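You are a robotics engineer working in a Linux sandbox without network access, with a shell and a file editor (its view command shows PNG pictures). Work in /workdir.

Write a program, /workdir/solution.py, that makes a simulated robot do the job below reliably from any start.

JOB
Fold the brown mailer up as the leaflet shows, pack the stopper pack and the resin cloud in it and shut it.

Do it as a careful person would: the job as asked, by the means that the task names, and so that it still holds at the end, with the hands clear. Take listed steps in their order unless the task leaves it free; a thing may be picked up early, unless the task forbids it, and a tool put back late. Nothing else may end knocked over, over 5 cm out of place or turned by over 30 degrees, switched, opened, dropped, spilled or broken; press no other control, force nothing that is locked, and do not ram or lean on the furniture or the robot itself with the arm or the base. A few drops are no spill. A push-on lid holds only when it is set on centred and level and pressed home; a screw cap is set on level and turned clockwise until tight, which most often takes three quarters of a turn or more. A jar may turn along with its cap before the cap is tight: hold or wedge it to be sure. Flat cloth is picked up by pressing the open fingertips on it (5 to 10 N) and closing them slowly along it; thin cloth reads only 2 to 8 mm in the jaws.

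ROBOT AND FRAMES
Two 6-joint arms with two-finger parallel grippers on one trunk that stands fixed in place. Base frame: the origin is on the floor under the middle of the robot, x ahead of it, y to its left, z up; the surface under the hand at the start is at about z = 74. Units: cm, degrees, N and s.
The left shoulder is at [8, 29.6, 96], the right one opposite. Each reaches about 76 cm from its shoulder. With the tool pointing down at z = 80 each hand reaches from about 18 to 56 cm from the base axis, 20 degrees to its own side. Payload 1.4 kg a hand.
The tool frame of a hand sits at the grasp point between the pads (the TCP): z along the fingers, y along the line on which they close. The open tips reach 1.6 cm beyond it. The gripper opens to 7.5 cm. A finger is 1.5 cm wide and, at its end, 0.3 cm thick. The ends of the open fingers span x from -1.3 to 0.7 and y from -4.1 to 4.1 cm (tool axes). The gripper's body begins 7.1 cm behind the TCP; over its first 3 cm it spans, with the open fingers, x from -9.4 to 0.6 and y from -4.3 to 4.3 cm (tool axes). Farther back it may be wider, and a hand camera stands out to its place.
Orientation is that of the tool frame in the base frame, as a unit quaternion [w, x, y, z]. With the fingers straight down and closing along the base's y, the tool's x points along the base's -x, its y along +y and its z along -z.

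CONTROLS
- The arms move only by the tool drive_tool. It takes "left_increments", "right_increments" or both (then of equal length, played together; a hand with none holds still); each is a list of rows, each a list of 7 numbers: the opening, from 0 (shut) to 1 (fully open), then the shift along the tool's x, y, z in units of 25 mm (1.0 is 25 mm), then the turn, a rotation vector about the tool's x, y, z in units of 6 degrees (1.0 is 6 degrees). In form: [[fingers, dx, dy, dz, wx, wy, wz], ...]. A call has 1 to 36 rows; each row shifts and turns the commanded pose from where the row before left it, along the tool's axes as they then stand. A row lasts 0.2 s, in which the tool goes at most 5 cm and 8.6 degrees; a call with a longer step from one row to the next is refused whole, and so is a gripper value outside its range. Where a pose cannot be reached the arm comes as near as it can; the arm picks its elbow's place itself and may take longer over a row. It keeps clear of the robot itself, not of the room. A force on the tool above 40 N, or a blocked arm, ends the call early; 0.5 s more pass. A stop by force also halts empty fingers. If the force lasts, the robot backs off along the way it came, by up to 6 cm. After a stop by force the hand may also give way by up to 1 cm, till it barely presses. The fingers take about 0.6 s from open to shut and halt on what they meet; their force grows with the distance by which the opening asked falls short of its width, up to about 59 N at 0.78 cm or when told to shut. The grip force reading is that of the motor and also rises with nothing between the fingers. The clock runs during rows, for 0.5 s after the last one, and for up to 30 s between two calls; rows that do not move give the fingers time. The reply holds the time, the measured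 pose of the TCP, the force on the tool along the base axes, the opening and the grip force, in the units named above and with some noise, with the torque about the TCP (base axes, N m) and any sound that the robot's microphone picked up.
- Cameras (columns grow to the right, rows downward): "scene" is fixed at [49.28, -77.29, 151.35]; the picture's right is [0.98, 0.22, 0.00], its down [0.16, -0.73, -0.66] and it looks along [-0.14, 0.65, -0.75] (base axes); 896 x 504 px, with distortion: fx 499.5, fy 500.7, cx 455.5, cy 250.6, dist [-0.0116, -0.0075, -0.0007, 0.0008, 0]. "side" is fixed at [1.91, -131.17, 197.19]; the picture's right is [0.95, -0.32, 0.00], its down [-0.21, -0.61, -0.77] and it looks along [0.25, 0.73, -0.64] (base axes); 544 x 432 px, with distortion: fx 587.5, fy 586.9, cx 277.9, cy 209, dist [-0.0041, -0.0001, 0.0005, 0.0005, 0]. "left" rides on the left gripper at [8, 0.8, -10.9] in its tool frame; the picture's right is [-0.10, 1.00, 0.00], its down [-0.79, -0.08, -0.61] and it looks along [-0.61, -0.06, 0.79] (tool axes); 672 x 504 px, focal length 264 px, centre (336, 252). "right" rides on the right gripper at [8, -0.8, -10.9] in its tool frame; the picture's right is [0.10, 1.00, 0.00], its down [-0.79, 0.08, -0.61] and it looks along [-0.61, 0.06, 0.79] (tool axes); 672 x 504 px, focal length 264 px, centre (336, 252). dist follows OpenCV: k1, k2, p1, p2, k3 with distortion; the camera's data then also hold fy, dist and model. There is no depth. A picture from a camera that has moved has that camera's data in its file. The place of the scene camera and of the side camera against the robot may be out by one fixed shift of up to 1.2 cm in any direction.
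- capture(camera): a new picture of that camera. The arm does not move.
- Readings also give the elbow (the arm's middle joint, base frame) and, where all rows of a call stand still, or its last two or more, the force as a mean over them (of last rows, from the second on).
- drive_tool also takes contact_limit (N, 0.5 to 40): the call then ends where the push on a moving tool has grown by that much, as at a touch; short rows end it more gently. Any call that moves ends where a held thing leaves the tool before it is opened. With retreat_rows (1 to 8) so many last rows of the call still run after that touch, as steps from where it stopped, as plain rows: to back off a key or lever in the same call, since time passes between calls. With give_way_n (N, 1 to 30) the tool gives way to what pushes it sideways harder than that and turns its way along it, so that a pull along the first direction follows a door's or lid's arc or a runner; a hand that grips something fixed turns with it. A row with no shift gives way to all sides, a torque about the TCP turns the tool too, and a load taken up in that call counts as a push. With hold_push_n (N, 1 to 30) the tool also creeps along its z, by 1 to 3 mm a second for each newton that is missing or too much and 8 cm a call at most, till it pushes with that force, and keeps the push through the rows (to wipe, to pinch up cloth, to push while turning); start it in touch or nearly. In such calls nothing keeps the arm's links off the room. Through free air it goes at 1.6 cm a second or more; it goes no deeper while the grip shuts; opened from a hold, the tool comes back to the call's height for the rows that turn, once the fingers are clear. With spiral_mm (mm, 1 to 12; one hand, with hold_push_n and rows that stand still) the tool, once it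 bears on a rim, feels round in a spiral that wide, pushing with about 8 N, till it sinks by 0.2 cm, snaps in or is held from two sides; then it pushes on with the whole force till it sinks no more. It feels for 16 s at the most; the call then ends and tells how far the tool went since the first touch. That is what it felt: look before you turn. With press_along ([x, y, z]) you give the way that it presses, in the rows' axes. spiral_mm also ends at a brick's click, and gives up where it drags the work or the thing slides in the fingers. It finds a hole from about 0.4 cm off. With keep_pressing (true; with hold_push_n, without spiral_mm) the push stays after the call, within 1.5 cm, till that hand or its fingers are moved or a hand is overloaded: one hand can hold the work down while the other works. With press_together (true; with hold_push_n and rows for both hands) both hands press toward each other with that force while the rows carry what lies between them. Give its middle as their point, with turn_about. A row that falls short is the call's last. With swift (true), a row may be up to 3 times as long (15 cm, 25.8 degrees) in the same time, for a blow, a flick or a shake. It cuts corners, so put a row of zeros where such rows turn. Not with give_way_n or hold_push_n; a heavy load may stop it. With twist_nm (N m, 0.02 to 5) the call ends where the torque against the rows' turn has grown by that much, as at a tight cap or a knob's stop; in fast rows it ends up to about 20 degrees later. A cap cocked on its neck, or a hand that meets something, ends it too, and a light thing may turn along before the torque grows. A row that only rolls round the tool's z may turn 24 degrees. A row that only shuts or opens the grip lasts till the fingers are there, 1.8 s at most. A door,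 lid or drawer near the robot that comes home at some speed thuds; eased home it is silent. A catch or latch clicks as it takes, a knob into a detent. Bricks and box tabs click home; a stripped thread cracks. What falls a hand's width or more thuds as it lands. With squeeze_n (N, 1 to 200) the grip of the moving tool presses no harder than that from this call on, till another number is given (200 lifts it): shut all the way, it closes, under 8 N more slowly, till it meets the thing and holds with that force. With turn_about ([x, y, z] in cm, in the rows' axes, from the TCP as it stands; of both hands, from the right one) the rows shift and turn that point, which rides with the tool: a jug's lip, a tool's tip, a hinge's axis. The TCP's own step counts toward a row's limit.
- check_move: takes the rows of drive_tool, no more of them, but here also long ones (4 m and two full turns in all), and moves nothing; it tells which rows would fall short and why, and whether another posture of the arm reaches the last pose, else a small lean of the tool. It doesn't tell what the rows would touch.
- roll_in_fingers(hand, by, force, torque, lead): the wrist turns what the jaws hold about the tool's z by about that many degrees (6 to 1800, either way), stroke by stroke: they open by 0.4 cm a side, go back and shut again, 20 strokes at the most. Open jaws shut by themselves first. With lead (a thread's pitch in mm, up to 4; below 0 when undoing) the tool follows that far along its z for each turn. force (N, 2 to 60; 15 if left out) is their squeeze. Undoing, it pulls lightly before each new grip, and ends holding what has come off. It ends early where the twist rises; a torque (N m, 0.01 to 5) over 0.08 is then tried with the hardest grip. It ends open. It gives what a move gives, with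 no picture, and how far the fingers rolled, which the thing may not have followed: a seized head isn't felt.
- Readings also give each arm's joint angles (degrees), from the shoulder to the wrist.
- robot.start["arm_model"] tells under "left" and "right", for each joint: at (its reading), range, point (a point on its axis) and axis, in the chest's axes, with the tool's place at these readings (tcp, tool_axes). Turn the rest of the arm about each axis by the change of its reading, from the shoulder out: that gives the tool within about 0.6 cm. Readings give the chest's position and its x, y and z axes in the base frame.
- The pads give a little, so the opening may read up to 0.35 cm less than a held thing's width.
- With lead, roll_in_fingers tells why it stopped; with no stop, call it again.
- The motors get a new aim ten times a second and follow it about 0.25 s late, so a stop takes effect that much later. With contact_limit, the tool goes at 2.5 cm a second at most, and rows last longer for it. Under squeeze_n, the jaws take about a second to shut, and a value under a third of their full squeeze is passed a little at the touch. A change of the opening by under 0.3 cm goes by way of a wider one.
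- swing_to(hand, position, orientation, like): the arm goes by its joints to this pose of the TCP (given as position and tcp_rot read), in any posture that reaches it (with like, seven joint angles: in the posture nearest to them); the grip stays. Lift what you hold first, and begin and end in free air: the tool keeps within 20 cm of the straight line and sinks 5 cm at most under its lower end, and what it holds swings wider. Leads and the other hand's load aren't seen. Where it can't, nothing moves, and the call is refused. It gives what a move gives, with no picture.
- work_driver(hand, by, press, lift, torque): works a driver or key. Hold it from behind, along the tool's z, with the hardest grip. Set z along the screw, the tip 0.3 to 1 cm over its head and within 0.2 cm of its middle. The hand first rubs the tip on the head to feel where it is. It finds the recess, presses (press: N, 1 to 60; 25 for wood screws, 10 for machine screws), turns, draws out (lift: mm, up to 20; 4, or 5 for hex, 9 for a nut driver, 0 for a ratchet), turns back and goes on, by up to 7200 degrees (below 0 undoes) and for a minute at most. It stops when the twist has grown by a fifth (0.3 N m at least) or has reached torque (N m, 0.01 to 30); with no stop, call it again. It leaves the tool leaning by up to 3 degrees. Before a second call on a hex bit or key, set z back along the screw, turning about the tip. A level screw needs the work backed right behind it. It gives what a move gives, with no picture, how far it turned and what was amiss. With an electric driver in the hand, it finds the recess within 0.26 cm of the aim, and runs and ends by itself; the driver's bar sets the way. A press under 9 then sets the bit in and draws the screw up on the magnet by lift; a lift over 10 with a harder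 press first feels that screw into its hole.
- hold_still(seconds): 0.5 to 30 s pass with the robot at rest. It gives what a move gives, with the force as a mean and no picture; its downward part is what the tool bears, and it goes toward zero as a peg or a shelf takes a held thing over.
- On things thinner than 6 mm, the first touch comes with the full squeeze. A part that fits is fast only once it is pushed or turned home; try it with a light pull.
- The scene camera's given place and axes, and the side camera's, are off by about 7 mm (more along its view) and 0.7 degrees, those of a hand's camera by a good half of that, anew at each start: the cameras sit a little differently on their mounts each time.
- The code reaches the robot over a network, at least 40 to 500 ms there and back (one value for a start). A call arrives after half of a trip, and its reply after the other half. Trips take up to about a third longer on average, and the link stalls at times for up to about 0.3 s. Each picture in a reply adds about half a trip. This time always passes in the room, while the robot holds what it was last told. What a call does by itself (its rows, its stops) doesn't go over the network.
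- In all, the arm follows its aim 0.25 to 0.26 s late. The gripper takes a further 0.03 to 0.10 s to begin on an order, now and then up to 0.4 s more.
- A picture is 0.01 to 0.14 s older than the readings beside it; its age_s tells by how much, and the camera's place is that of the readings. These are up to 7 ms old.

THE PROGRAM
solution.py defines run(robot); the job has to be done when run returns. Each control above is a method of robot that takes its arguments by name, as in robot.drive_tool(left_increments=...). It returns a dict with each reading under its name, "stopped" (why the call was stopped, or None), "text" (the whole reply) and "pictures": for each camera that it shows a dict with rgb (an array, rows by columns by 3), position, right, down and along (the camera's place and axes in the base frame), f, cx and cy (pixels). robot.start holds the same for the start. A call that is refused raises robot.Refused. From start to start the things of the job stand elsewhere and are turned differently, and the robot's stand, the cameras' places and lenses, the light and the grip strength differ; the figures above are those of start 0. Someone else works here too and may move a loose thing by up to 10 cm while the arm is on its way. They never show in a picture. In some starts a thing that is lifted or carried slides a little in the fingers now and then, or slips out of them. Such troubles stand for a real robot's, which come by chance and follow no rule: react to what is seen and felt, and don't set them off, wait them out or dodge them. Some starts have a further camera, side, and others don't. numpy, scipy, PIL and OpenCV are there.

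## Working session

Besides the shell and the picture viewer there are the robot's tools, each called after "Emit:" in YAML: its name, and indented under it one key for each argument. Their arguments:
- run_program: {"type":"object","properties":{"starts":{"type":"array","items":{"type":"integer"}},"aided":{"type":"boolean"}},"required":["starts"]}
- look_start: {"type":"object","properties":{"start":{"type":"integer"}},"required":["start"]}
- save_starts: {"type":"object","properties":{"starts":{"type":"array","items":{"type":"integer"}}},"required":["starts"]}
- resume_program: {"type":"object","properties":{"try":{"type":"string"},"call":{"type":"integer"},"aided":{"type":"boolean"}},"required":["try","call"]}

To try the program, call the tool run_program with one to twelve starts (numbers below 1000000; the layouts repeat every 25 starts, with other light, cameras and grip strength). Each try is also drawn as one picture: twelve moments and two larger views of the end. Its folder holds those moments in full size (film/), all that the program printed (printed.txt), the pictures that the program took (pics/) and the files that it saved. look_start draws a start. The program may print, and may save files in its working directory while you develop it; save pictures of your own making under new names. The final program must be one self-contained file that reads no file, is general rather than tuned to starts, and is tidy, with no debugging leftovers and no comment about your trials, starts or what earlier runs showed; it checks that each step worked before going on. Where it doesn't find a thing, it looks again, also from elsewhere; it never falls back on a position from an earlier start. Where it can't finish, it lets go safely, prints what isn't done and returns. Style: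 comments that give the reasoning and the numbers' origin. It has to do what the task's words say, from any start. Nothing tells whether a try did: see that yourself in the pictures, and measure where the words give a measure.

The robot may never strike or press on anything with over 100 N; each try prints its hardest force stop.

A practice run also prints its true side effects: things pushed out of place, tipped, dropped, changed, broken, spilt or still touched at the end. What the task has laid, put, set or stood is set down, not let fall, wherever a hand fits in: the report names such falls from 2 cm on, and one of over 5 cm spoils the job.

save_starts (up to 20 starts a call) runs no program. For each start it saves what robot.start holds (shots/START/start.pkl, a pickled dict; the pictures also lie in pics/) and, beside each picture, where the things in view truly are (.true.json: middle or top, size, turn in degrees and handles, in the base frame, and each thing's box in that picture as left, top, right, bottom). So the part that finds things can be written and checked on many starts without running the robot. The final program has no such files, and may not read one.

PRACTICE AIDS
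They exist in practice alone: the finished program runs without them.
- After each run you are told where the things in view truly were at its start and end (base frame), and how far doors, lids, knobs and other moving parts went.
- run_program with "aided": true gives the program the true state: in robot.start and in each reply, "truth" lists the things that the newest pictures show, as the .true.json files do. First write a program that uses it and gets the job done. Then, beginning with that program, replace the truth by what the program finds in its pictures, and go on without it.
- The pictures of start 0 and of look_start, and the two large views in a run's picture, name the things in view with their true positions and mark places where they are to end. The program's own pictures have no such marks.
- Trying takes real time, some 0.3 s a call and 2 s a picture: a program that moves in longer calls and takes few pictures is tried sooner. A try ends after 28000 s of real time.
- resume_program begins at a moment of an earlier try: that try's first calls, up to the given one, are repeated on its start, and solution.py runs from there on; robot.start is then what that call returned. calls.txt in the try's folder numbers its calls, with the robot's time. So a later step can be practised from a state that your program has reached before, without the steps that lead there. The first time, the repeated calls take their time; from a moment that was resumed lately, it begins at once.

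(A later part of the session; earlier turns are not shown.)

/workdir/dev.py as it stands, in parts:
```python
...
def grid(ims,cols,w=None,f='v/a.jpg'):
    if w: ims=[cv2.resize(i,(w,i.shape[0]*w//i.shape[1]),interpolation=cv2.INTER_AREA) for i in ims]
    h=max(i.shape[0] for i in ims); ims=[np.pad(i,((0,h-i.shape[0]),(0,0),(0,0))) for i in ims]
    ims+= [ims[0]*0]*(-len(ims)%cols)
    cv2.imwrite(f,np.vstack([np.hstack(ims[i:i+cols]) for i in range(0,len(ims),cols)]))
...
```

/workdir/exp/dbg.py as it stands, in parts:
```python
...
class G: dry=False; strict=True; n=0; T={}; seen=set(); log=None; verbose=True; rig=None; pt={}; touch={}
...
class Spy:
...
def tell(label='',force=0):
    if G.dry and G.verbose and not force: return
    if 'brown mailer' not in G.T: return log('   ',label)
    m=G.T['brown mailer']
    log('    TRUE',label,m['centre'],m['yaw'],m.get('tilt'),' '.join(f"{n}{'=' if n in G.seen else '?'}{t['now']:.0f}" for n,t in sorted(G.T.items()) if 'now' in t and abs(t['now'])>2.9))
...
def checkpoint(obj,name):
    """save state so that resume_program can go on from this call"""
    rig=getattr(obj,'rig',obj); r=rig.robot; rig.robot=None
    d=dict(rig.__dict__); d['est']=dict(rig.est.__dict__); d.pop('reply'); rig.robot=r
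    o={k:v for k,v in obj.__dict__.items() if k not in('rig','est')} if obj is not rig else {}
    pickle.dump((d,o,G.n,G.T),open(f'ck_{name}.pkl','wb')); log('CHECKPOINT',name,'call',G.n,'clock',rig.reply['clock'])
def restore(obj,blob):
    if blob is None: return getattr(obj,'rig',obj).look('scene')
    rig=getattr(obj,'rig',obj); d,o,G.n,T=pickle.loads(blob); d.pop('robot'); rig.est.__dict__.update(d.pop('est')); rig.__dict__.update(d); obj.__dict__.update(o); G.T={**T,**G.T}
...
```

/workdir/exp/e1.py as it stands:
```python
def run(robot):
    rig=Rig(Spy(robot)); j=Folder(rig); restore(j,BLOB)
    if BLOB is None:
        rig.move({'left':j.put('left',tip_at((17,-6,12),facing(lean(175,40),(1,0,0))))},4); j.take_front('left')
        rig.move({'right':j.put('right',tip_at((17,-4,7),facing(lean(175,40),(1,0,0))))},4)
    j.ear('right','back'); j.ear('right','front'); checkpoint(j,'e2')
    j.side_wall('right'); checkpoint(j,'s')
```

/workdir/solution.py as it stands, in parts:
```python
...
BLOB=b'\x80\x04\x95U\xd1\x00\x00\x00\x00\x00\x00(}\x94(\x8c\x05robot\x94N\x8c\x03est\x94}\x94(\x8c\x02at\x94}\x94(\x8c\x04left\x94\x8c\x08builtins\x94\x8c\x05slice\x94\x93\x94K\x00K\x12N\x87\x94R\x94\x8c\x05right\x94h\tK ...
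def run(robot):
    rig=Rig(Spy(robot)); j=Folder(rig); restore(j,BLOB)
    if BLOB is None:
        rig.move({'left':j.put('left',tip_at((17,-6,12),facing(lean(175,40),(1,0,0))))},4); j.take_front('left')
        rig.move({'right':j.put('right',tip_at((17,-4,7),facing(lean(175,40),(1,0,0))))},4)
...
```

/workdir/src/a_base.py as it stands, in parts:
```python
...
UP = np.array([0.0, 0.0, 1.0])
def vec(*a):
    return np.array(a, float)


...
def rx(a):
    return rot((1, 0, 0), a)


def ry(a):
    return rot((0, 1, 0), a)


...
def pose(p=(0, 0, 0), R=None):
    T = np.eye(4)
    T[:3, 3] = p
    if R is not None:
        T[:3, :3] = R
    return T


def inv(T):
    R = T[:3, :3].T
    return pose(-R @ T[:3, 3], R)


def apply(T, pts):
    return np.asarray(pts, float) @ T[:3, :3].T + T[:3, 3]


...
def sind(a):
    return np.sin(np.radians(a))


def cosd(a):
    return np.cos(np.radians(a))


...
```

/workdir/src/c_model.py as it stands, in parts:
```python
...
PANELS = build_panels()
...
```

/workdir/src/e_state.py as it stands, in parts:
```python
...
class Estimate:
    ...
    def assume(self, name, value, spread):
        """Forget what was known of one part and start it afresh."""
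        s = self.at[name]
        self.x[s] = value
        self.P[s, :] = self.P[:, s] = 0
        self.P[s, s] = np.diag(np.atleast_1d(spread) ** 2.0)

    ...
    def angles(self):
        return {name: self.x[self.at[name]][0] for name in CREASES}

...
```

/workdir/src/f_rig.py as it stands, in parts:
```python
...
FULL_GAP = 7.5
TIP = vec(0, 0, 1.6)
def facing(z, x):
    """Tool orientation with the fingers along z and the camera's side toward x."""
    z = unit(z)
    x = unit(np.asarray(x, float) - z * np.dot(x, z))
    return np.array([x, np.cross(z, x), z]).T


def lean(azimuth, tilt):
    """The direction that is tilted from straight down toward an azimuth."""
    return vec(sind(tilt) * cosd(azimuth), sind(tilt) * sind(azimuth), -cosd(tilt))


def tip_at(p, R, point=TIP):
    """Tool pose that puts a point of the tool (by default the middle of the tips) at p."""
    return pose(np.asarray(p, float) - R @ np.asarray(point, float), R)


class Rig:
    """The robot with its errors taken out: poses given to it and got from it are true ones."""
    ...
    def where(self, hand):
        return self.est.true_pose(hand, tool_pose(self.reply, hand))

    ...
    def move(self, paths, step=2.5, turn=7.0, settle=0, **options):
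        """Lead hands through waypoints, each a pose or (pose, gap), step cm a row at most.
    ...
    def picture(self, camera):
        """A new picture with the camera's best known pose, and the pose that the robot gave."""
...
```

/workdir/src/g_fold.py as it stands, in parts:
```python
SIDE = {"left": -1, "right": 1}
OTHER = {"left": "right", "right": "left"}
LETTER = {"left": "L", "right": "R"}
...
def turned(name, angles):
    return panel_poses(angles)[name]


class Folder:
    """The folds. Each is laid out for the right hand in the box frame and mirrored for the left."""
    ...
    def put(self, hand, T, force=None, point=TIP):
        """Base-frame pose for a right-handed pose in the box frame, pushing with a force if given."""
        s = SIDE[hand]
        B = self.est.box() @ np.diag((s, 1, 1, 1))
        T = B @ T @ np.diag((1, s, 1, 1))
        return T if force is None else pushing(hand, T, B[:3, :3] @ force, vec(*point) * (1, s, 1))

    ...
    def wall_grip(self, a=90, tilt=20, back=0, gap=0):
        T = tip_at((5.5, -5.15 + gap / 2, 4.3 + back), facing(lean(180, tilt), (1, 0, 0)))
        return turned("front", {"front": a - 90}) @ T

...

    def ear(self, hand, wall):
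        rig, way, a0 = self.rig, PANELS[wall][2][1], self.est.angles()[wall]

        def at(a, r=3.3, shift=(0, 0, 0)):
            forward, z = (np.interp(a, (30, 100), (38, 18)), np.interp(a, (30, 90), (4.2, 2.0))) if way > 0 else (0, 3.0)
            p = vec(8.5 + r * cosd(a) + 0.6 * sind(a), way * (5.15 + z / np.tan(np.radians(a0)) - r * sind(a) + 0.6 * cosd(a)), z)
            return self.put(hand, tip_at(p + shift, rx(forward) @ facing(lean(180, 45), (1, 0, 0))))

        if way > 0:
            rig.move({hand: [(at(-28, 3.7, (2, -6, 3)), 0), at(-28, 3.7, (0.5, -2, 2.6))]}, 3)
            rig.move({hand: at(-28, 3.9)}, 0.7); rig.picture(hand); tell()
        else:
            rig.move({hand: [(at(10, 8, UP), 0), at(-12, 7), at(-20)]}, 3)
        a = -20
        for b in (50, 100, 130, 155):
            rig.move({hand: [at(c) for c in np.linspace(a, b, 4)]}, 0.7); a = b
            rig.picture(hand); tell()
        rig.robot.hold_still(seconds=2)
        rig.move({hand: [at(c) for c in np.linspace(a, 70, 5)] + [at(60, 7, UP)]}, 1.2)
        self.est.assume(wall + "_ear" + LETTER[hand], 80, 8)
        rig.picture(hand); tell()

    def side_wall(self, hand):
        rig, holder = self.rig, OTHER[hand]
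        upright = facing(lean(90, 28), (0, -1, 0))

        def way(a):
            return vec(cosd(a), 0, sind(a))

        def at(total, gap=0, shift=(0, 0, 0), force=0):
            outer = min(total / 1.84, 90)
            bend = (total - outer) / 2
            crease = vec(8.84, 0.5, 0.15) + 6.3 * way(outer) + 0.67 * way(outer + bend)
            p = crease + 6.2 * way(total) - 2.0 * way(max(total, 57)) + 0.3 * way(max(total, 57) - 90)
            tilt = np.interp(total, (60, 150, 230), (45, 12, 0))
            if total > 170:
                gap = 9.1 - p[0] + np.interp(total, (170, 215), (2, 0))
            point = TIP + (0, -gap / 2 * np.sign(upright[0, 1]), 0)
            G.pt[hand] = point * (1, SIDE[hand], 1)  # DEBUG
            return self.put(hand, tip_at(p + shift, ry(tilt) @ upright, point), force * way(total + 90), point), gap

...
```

View /workdir/v/a.jpg

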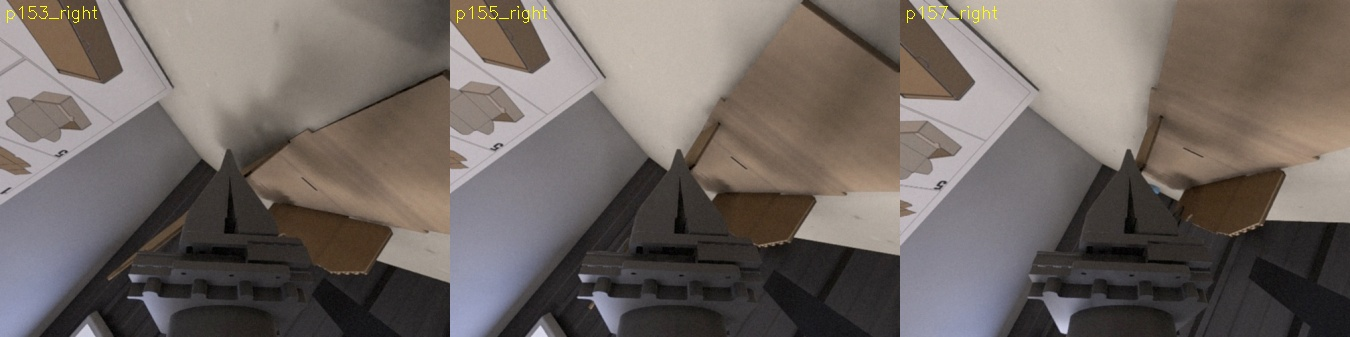

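```bash
cd /workdir && python3 - <<'E'
s=open('src/g_fold.py').read()
a=s.index('    def ear(self')
s=s[:a]+'''    def ear(self, hand, wall):
        rig, way, a0 = self.rig, PANELS[wall][2][1], self.est.angles()[wall]

        def at(a, r=3.3, z=1.3 if way > 0 else 3.0, tilt=49, forward=None, lift=0):
            forward = np.interp(a, (70, 110), (5, 14)) * (way > 0) if forward is None else forward
            p = apply(turned(wall + "_earR", {wall: a0, wall + "_earR": a}), (8.5 + r, way * (5.0 + z), -0.45))
            return self.put(hand, tip_at(p + lift * UP, rx(forward) @ facing(lean(180, tilt), (1, 0, 0))))

        if way > 0:
            first = dict(z=3.6, tilt=59, forward=14)
            rig.move({hand: [(at(20, 9, **first, lift=1), 0), at(-10, 6.5, **first)]}, 3)
            rig.move({hand: at(-15, 3.9, **first)}, 0.7); rig.picture(hand); tell()
            for A in ((0, 15, 30), (50, 70)):
                rig.move({hand: [at(a, 3.8, **first, lift=a / 150) for a in A]}, 0.7); rig.picture("scene"); tell()
            rig.move({hand: [at(40, 4, **first), at(18, 4.2, **first), at(22, 3.8, forward=12)]}, 1); rig.picture(hand); tell()
            a = 25
        else:
            rig.move({hand: [(at(10, 8, lift=1), 0), at(-12, 7), at(-20)]}, 3)
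            a = -20
        for b in (70, 120, 155):
            rig.move({hand: [at(c) for c in np.linspace(a, b, 5)]}, 0.7); a = b
            rig.picture("scene"); rig.picture(hand); tell()
        rig.move({hand: [at(c) for c in np.linspace(a, 70, 5)] + [at(60, 7, lift=1)]}, 1.2)
        self.est.assume(wall + "_ear" + LETTER[hand], 80, 8)
        rig.picture("scene"); rig.picture(hand); tell()

    def side_wall(self, hand):
        rig, holder = self.rig, OTHER[hand]
        upright = facing(lean(90, 28), (0, -1, 0))

        def way(a):
            return vec(cosd(a), 0, sind(a))

        def at(outer, top, inner, tilt=45, gap=0, slack=0, shift=(0, 0, 0)):
            total = outer + top + inner
            foot = vec(8.84, 0.5, 0.15)
            crease = foot + 6.3 * way(outer) + 0.67 * way(outer + top)
            p = crease + 6.2 * way(total) - 2.0 * way(max(total, 57)) + 0.3 * way(max(total, 57) - 90)
            if gap is None:
                wall = foot + np.outer(np.linspace(0, 6.4, 65), way(outer)) + 0.15 * way(outer - 90) - p
                gap = (wall @ way(-tilt))[wall @ way(270 - tilt) < 0].max() + slack
            point = TIP + (0, -gap / 2 * np.sign(upright[0, 1]), 0)
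            G.pt[hand] = point * (1, SIDE[hand], 1)  # DEBUG
            return self.put(hand, tip_at(p + shift, ry(tilt) @ upright, point)), gap

        grip = self.wall_grip(90, 33)
        pivot = pose((8.84, 0, 0))
        rig.move({hand: [at(8, 0, 0, shift=(-2, -1, 7)), at(9, 0, 0, shift=(4.5, 0, 1.5))]}, 3)
        rig.move({holder: self.put(holder, pivot @ pose(R=ry(7)) @ inv(pivot) @ grip)}, 1, 3)
        rig.move({hand: [at(9, 0, 0, shift=(3, 0, 0.5)), at(9, 0, 0, shift=(0, 0, 0.5))]}, 0.7)
        rig.move({hand: at(8, 7, 7), holder: self.put(holder, grip)}, 0.5, 3)
        for path in ([at(20, 30, 10)], [at(23, 55, 11), at(25, 78, 12), at(25, 78, 12, gap=6.5)],
                     [at(35, 88, 12, gap=6.5), at(48, 92, 15, gap=6.5)],
                     [at(48, 92, 15, 45, None), at(68, 90, 12, 38, None), at(90, 88, 12, 22, None)],
                     [at(90, 90, 28, 14, None), at(90, 90, 45, 7, None)],
                     [at(90, 90, 60, 2, None), at(90, 90, 75, 0, None)], [at(90, 90, 90, 0, None)]):
            rig.move({hand: path}, 0.8)
            rig.picture("scene"); tell()
        rig.move({hand: (None, 0)}, settle=4, squeeze_n=15)
        rig.picture(hand); tell()
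        rig.move({hand: [(None, 3), pose(7 * UP) @ at(90, 90, 90, 0, None)[0]]}, 1.5, squeeze_n=200)
        rig.picture("scene"); rig.picture(hand); tell()
        G.pt = {}  # DEBUG
'''
open('src/g_fold.py','w').write(s)
E
./mk exp/e1.py runs/035_start15/ck_c.pkl; ./dry
```

```text
dry ok 51 s 177 calls
```

Emit:
resume_program:
  try: "035_start15"
  call: 150
  aided: true

```text
start 15: the program ran to its end; ended at 332 s after 57 calls; force stops 0; side effects: mailer front is still touched; picture: runs/037_start15/film.png
truly, at the start (base frame, cm): brown mailer middle [39.1, 11.0, 74.2], turned -71.0 degrees; stopper pack middle [43.8, -23.3, 75.0], turned 85.0 degrees; brown mailer inside top [39.4, 11.1, 74.3], turned -71.0 degrees; resin cloud middle [51.0, 46.2, 74.9], turned 49.0 degrees; brown mailer right front ear middle [34.9, -1.8, 74.2], turned to -0.0 degrees (shut 90.0, open 0.0); brown mailer right wall top middle [44.1, -3.6, 74.2], turned to -0.0 degrees (shut 90.0, open 0.0); brown mailer right inner wall middle [45.2, -6.9, 74.2], turned to -0.0 degrees (shut 90.0, open 0.0); brown mailer right outer wall middle [43.0, -0.4, 74.2], turned to 0.0 degrees (shut 90.0, open 0.0); brown mailer left front ear middle [27.8, 18.5, 74.2], turned to -0.0 degrees (shut 90.0, open 0.0); brown mailer front wall middle [31.2, 8.3, 74.2], turned to -0.0 degrees (shut 90.0, open 0.0); brown mailer left outer wall middle [35.1, 22.3, 74.2], turned to 0.0 degrees (shut 90.0, open 0.0); brown mailer left wall top middle [34.0, 25.6, 74.2], turned to -0.0 degrees (shut 90.0, open 0.0); brown mailer left inner wall middle [32.9, 28.8, 74.2], turned to -0.0 degrees (shut 90.0, open 0.0); brown mailer right back ear middle [50.3, 3.5, 74.2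], turned to -0.0 degrees (shut 90.0, open 0.0); brown mailer left back ear middle [43.3, 23.8, 74.2], turned to -0.0 degrees (shut 90.0, open 0.0); brown mailer back wall middle [46.9, 13.7, 74.2], turned to -0.0 degrees (shut 90.0, open 0.0)
truly, at the end (base frame, cm): brown mailer middle [43.7, 5.7, 74.2], turned -105.0 degrees; stopper pack middle [44.0, -21.2, 75.0], turned 84.0 degrees; brown mailer inside top [44.1, 5.6, 74.3], turned -105.0 degrees; resin cloud middle [51.0, 46.2, 74.9], turned 49.0 degrees; brown mailer left front ear middle [41.4, 17.4, 77.2], turned to -1.0 degrees (shut 90.0, open 0.0); brown mailer front wall middle [38.7, 7.0, 77.3], turned to 89.4 degrees (shut 90.0, open 0.0); brown mailer right front ear middle [38.4, -2.4, 77.2], turned to 73.6 degrees (shut 90.0, open 0.0); brown mailer right back ear middle [45.4, -4.5, 77.7], turned to 66.8 degrees (shut 90.0, open 0.0); brown mailer right lid wing middle [49.1, -5.8, 85.1], turned to 29.9 degrees (shut 90.0, open 0.0); brown mailer right inner wall middle [40.0, -8.4, 78.6], turned to 1.2 degrees (shut 90.0, open 0.0); brown mailer left outer wall middle [46.7, 17.3, 74.3], turned to 0.7 degrees (shut 90.0, open 0.0); brown mailer right outer wall middle [40.6, -5.9, 74.5], turned to 7.0 degrees (shut 90.0, open 0.0); brown mailer right wall top middle [39.8, -8.9, 75.3], turned to 90.6 degrees (shut 90.0, open 0.0); brown mailer left wall top middle [47.6, 20.6, 74.3], turned to 1.2 degrees (shut 90.0, open 0.0); brown mailer left back ear middle [52.4, 14.5, 77.0], turned to 1.7 degrees (shut 90.0, open 0.0); brown mailer lid middle [52.6, 3.3, 84.7], turned to -0.6 degrees (shut 90.0, open 0.0)
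truly, parts that move: brown mailer right front ear turns from 90 (shut) to 0 (open) degrees: -0 at the start, -1.1 to 140.9 on the way, 73.6 at the end; brown mailer right wall top turns from 90 (shut) to 0 (open) degrees: -0 at the start, -0 to 155.8 on the way, 90.6 at the end; brown mailer right inner wall turns from 90 (shut) to 0 (open) degrees: -0 at the start, -0 to 13.7 on the way, 1.2 at the end; brown mailer right outer wall turns from 90 (shut) to 0 (open) degrees: 0 at the start, 0 to 18.9 on the way, 7 at the end; brown mailer left front ear turns from 90 (shut) to 0 (open) degrees: -0 at the start, -1.1 to -0 on the way, -1 at the end; brown mailer front wall turns from 90 (shut) to 0 (open) degrees: -0 at the start, -0 to 93.9 on the way, 89.4 at the end; brown mailer left outer wall turns from 90 (shut) to 0 (open) degrees: 0 at the start, 0 to 3 on the way, 0.7 at the end; brown mailer left wall top turns from 90 (shut) to 0 (open) degrees: -0 at the start, -0 to 2.4 on the way, 1.2 at the end
```

```bash
cd /workdir && ./lg
```

```text
151 r [14.69 7.75 3.4 ] e [-0.11 0.24 0.2 ] F [2 -4 3] g 0.0
152 r [12.14 7.43 3.29] e [0.03 0.05 0.07] F [2 -2 3] g 0.0 | [43.7, 5.6, 74.2] -106.0 0 back=79 front=90
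154 r [12.27 4.71 3.72] e [0.18 0.24 -0.28] F [-1 3 -5] g 0.0 | [43.5, 5.7, 74.2] -106.0 0 back?90 backER=10 front=90
156 r [10.91 3.2 4.3 ] e [0.55 0.68 -0.36] F [4 5 -4] g 0.0 | [43.1, 6.5, 74.3] -104.0 2 back?90 backER=14 front=94
158 r [12.04 5.22 1.93] e [-0.2 0.7 0.48] F [4 -1 1] g 0.0 | [43.3, 6.1, 74.2] -105.0 0 back=86 backER=11 front=91
160 r [10.49 3.77 2.02] e [0.3 1.24 0.18] F [8 5 3] g 0.0 | [43.1, 6.9, 74.1] -102.0 0 back=86 backER=29 front=93
163 r [7.34 3.46 2.6 ] e [-0.03 1.18 0.7 ] F [8 -2 7] g 0.0 | [43.6, 7.7, 74.1] -99.0 0 back=79 backER=74 front=94 wingR=48
166 r [5.81 3.83 1.87] e [0.05 0.35 0.21] F [6 -3 4] g 0.0 | [43.5, 7.2, 74.1] -102.0 0 back=69 backER=129 front=93 wingR=30
169 r [12.68 -0.27 3.35] e [0.16 0.01 -0.06] F [-3 3 -3] g 0.0 | [43.6, 6.2, 74.4] -105.0 1 back=70 backER=67 front=91 wingR=30
172 r [11.19 -6.94 3.17] e [-0.21 -0.1 0.17] F [1 0 4] g 0.0
173 r [10.42 -2.72 2.93] e [0.23 -0.47 -0.07] F [4 -4 0] g 0.0 | [44.3, 6.0, 74.3] -105.0 1 back=71 backER=67 front=89 frontER=49 wingR=30
176 r [7.79 -1.91 2.89] e [0.42 0.08 -0.11] F [4 -3 1] g 0.0 | [44.3, 6.0, 74.3] -105.0 1 back=71 backER=67 front=89 frontER=103 wingR=30
179 r [6.04 -2.91 3.02] e [0.27 0.31 0.02] F [1 2 1] g 0.0 | [44.1, 6.0, 74.3] -105.0 1 back=71 backER=67 front=89 frontER=141 wingR=30
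182 r [12.64 0.77 3.94] e [0.12 0.16 -0.06] F [-1 -1 -3] g 0.0 | [44.1, 6.0, 74.3] -105.0 1 back=71 backER=67 front=89 frontER=74 wingR=30
CHECKPOINT e2 call 184 clock 302.6
185 r [25.56 0.81 2. ] e [0.05 0.31 0.13] F [0 -1 -2] g 0.0
186 l [-6.48 -4.85 4.65] e [-0.43 0.3 -0.02] F [2 -4 7] g 0.27
187 r [21.08 0.65 0.89] e [0.07 0.15 0.02] F [1 -1 1] g 0.0
188 r [20.88 0.71 1.5 ] e [0.24 0.21 -0.19] F [2 0 -3] g 0.0
188 l [-5.62 -5.04 4.34] e [-0.12 0.11 0.04] F [-4 5 2] g 0.25
189 r [17.58 0.77 6.3 ] e [0.42 0.27 -0.4 ] F [0 4 -4] g 0.0 | [43.7, 5.6, 74.2] -105.0 0 back=71 backER=67 front=88 frontER=74 innerR=14 outerR=19 topR=24 wingR=30
191 r [14.85 0.85 5.58] e [0.05 0.36 0.09] F [0 -2 4] g 6.53 | [43.7, 5.6, 74.2] -105.0 0 back=71 backER=67 front=88 frontER=74 innerR=10 outerR=12 topR=93 wingR=30
193 r [11.63 0.72 4.71] e [0.87 0.22 -0.7 ] F [8 -2 4] g 6.55 | [43.7, 5.9, 74.2] -105.0 0 back=71 backER=67 front=89 frontER=74 innerR=3 outerR=8 topR=107 wingR=30
195 r [6.52 0.79 5.24] e [0.56 0.29 0. ] F [6 -2 3] g 5.4 | [43.7, 6.0, 74.2] -104.0 0 back=71 backER=87 front=90 frontER=90 innerR=7 outerR=12 topR=135 wingR=30
197 r [6.58 0.8 3.75] e [0.15 0.3 0.24] F [6 -2 1] g 4.05 | [43.7, 6.0, 74.2] -104.0 0 back=71 backER=87 front=90 frontER=90 innerR=7 outerR=5 topR=143 wingR=30
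199 r [7.11 0.79 2.81] e [-0.22 0.29 0.34] F [4 -1 2] g 2.16 | [43.7, 5.9, 74.2] -104.0 0 back=71 backER=88 front=90 frontER=92 innerR=7 topR=150 wingR=30
201 r [7.69 0.87 2.41] e [-0.18 0.37 0.16] F [-6 2 0] g 1.15 | [43.7, 5.9, 74.2] -104.0 0 back=70 backER=90 front=90 frontER=94 innerR=7 topR=155 wingR=30
203 r [7.51 0.84 2.48] e [-0.36 0.34 0.23] F [-5 2 0] g 0.23 | [43.7, 5.7, 74.2] -105.0 0 back=70 backER=94 front=89 frontER=94 innerR=7 topR=156 wingR=30
205 r [7.94 0.64 9.07] e [0.07 0.14 -0.18] F [0 0 -4] g 3.02 | [43.7, 5.7, 74.2] -105.0 0 back?70 backER=67 front=89 frontER=74 outerR=7 topR=91 wingR=30
CHECKPOINT s call 207 clock 331.2
```

```bash
cd /workdir && R=$(./last); python3 - <<E
from dev import *
R='$R'
grid([cv2.imread(f'{R}/p{n}.jpg')[c] for n,c in (('153_right',np.s_[130:400,130:490]),('155_scene',np.s_[100:295,380:640]),('157_scene',np.s_[100:295,380:640]),('159_right',np.s_[130:400,130:490]),('162_right',np.s_[130:400,130:490]),('206_scene',np.s_[100:295,380:640]))],3,430)
E
```

```text
(no output)
```

View /workdir/v/a.jpg

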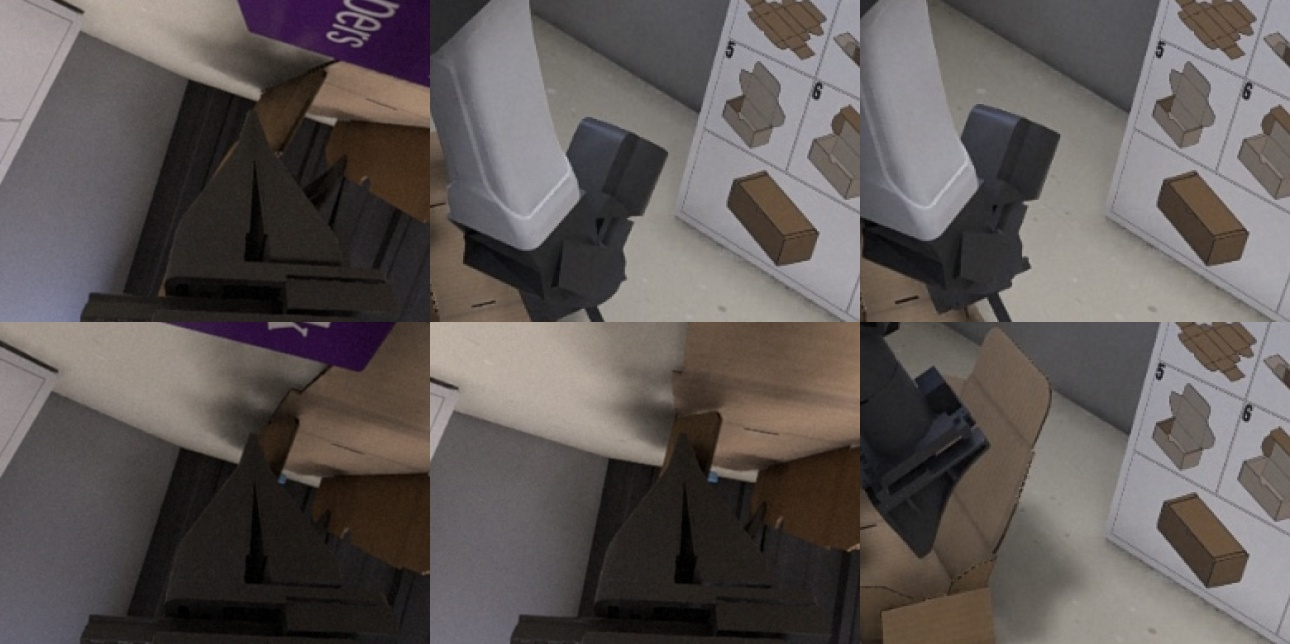

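```bash
cd /workdir && python3 - <<'E'
s=open('src/g_fold.py').read()
s+='''
    def roll_wall(self, hand):
        rig, holder = self.rig, OTHER[hand]
        upright = facing(lean(90, 28), (0, -1, 0))
        foot = vec(8.84, 0.5, 0.15)

        def way(a):
            return vec(cosd(a), 0, sind(a))

        def at(outer, tilt=45, gap=FULL_GAP, deep=1.8, shift=(0, 0, 0)):
            """The outer finger lies against the wall, its tip deep below the fold."""
            p = foot + 6.4 * way(outer) + 0.15 * way(outer - 90) - deep * way(max(outer, 90 - tilt))
            point = TIP + (0, gap / 2 * np.sign(upright[0, 1]), 0)
            G.pt[hand] = point * (1, SIDE[hand], 1)  # DEBUG
            return self.put(hand, tip_at(p + shift, ry(tilt) @ upright, point), 2 * way(outer + 90), point), gap

        def rolled(total, tilt):
            reach = 0.45 * way(180) + 4.4 * way(total) + 0.15 * way(total - 90)
            deep = reach @ way(270 - tilt) / cosd(tilt)
            return at(90, tilt, -(reach + deep * UP) @ way(-tilt), deep)

        grip = self.wall_grip(90, 33)
        pivot = pose((8.84, 0, 0))
        rig.move({hand: [at(25, shift=(1, 0, 7)), at(22, shift=(3, 0, 3))]}, 3)
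        rig.move({holder: self.put(holder, pivot @ pose(R=ry(5)) @ inv(pivot) @ grip)}, 1, 3)
        rig.move({hand: [at(22, shift=(2, 0, 0.5)), at(22)]}, 0.7)
        rig.picture(hand); tell()
        rig.move({hand: at(30), holder: self.put(holder, grip)}, 0.5, 3)
        for path in ([at(45), at(60)], [at(75), at(90)], [rolled(175, 35), rolled(190, 22)], [rolled(205, 12), rolled(225, 4)],
                     [rolled(240, 0), rolled(255, 0)]):
            rig.move({hand: path}, 0.8)
            rig.picture(hand); tell()
        rig.move({hand: [(at(90, 0, 0.95, 4.4)[0], 0.95)]}, 0.3)
        rig.picture(hand); tell()
        rig.move({hand: (None, 0)}, settle=4, squeeze_n=20)
        rig.picture(hand); tell()
        rig.move({hand: [(None, 3), at(90, 0, 0.95, -3)[0]]}, 1.5, squeeze_n=200)
        rig.picture("scene"); rig.picture(hand); tell()
        G.pt = {}  # DEBUG
'''
open('src/g_fold.py','w').write(s)
E
cat > exp/e1.py <<'E'
def run(robot):
    rig=Rig(Spy(robot)); j=Folder(rig); restore(j,BLOB)
    rig.move({'right':pose(3*UP)@rig.where('right')})
    j.roll_wall('right'); checkpoint(j,'s')
E
./mk exp/e1.py runs/037_start15/ck_s.pkl; ./dry
```

```text
dry ok 18 s 220 calls
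```

Emit:
resume_program:
  try: "037_start15"
  call: 207
  aided: true

```text
start 15: the program ran to its end; ended at 354 s after 23 calls; force stops 0; side effects: mailer front is still touched; picture: runs/038_start15/film.png
truly, at the start (base frame, cm): brown mailer middle [39.1, 11.0, 74.2], turned -71.0 degrees; stopper pack middle [43.8, -23.3, 75.0], turned 85.0 degrees; brown mailer inside top [39.4, 11.1, 74.3], turned -71.0 degrees; resin cloud middle [51.0, 46.2, 74.9], turned 49.0 degrees; brown mailer right front ear middle [34.9, -1.8, 74.2], turned to -0.0 degrees (shut 90.0, open 0.0); brown mailer right wall top middle [44.1, -3.6, 74.2], turned to -0.0 degrees (shut 90.0, open 0.0); brown mailer right inner wall middle [45.2, -6.9, 74.2], turned to -0.0 degrees (shut 90.0, open 0.0); brown mailer right outer wall middle [43.0, -0.4, 74.2], turned to 0.0 degrees (shut 90.0, open 0.0); brown mailer left front ear middle [27.8, 18.5, 74.2], turned to -0.0 degrees (shut 90.0, open 0.0); brown mailer front wall middle [31.2, 8.3, 74.2], turned to -0.0 degrees (shut 90.0, open 0.0); brown mailer left outer wall middle [35.1, 22.3, 74.2], turned to 0.0 degrees (shut 90.0, open 0.0); brown mailer left wall top middle [34.0, 25.6, 74.2], turned to -0.0 degrees (shut 90.0, open 0.0); brown mailer left inner wall middle [32.9, 28.8, 74.2], turned to -0.0 degrees (shut 90.0, open 0.0); brown mailer right back ear middle [50.3, 3.5, 74.2], turned to -0.0 degrees (shut 90.0, open 0.0); brown mailer left back ear middle [43.3, 23.8, 74.2], turned to -0.0 degrees (shut 90.0, open 0.0); brown mailer back wall middle [46.9, 13.7, 74.2], turned to -0.0 degrees (shut 90.0, open 0.0)
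truly, at the end (base frame, cm): brown mailer middle [43.4, 5.6, 74.2], turned -105.0 degrees; stopper pack middle [44.0, -21.2, 75.0], turned 84.0 degrees; brown mailer inside top [43.8, 5.5, 74.3], turned -105.0 degrees; resin cloud middle [51.0, 46.2, 74.9], turned 49.0 degrees; brown mailer right wall top middle [41.1, -2.9, 80.7], turned to 70.1 degrees (shut 90.0, open 0.0); brown mailer left front ear middle [41.3, 17.4, 77.2], turned to -1.0 degrees (shut 90.0, open 0.0); brown mailer right inner wall middle [41.8, -0.2, 79.0], turned to 58.1 degrees (shut 90.0, open 0.0); brown mailer front wall middle [38.5, 7.0, 77.3], turned to 89.4 degrees (shut 90.0, open 0.0); brown mailer right outer wall middle [41.0, -3.1, 77.4], turned to 86.4 degrees (shut 90.0, open 0.0); brown mailer right back ear middle [45.3, -3.8, 77.9], turned to 87.8 degrees (shut 90.0, open 0.0); brown mailer right front ear middle [38.4, -1.8, 77.3], turned to 89.1 degrees (shut 90.0, open 0.0); brown mailer right lid wing middle [49.2, -6.0, 85.0], turned to 29.8 degrees (shut 90.0, open 0.0); brown mailer left outer wall middle [46.6, 17.2, 74.2], turned to 0.7 degrees (shut 90.0, open 0.0); brown mailer left wall top middle [47.6, 20.6, 74.2], turned to 1.2 degrees (shut 90.0, open 0.0); brown mailer left back ear middle [52.4, 14.3, 76.9], turned to 1.7 degrees (shut 90.0, open 0.0); brown mailer lid middle [52.8, 3.1, 84.5], turned to -0.5 degrees (shut 90.0, open 0.0)
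truly, parts that move: brown mailer right front ear turns from 90 (shut) to 0 (open) degrees: -0 at the start, -1.1 to 140.9 on the way, 89.1 at the end; brown mailer right wall top turns from 90 (shut) to 0 (open) degrees: -0 at the start, -0 to 155.8 on the way, 70.1 at the end; brown mailer right inner wall turns from 90 (shut) to 0 (open) degrees: -0 at the start, -0 to 113.5 on the way, 58.1 at the end; brown mailer right outer wall turns from 90 (shut) to 0 (open) degrees: 0 at the start, 0 to 90.4 on the way, 86.4 at the end; brown mailer left front ear turns from 90 (shut) to 0 (open) degrees: -0 at the start, -1.1 to -0 on the way, -1 at the end; brown mailer front wall turns from 90 (shut) to 0 (open) degrees: -0 at the start, -0 to 93.9 on the way, 89.4 at the end; brown mailer left outer wall turns from 90 (shut) to 0 (open) degrees: 0 at the start, 0 to 3 on the way, 0.7 at the end; brown mailer left wall top turns from 90 (shut) to 0 (open) degrees: -0 at the start, -0 to 2.4 on the way, 1.2 at the end
```

```bash
cd /workdir && ./lg
```

```text
208 r [8.4 0.85 11.84] e [-0.09 0.2 -0.21] F [3 -1 -2] g 3.02
209 r [16.11 0.75 4.69] e [-0.05 0.13 0.16] F [-1 0 4] g 7.5
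210 l [-6.12 -5.05 4.61] e [-0.23 0.1 0.03] F [0 4 3] g 0.25
211 r [13.55 0.83 1.47] e [0.42 0.2 -0.07] F [4 -2 2] g 7.5 | [43.7, 5.9, 74.8] -105.0 4 back=69 backER=67 front=90 frontER=74 outerR=10 topR=90 wingR=30
213 r [13.78 0.6 1.58] e [1.07 0. -0.8 ] F [1 2 -8] g 7.5
213 l [-5.46 -5.1 4.34] e [0.04 0.05 0.04] F [-4 1 2] g 0.25
214 r [9.63 0.76 5.77] e [0.88 0.3 -0.81] F [3 1 -5] g 7.5 | [43.6, 5.7, 74.3] -106.0 1 back=68 backER=70 front=88 frontER=85 outerR=50 topR=90 wingR=30
216 r [7.18 0.7 6.66] e [0.64 0.35 -0.47] F [5 -3 1] g 7.5 | [43.6, 5.9, 74.2] -105.0 0 back=68 backER=87 front=89 frontER=89 outerR=84 topR=84 wingR=30
218 r [7.05 0.72 5.06] e [0.24 0.32 0.16] F [6 -3 4] g 5.23 | [43.6, 5.9, 74.2] -105.0 0 back=68 backER=102 front=90 frontER=90 innerR=12 outerR=90 topR=80 wingR=30
220 r [7.55 0.85 3.85] e [0.16 0.43 0.36] F [8 -3 5] g 3.72 | [43.6, 5.9, 74.2] -105.0 0 back=67 backER=94 front=90 frontER=90 innerR=60 outerR=90 topR=73 wingR=30
222 r [8.63 0.93 3.27] e [0.27 0.51 0.84] F [3 -2 13] g 1.78 | [43.6, 6.0, 74.2] -105.0 0 back=67 backER=91 front=90 frontER=89 innerR=96 outerR=90 topR=69 wingR=30
224 r [8.6 1.05 3.03] e [0.24 0.62 0.78] F [-2 0 11] g 1.07 | [43.6, 6.0, 74.2] -105.0 0 back=67 backER=90 front=90 frontER=90 innerR=109 outerR=90 topR=67 wingR=30
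226 r [8.68 1.09 3. ] e [0.32 0.66 0.75] F [6 -5 11] g 0.9 | [43.6, 6.0, 74.2] -105.0 0 back=67 backER=90 front=90 frontER=90 innerR=114 outerR=90 topR=66 wingR=30
228 r [8.54 0.71 9.45] e [0.15 0.3 -0.18] F [-2 1 -3] g 3.0 | [43.4, 5.6, 74.2] -105.0 0 back?67 backER=88 front=89 frontER=89 innerR=58 outerR=86 topR=70 wingR=30
CHECKPOINT s call 230 clock 353.6
```

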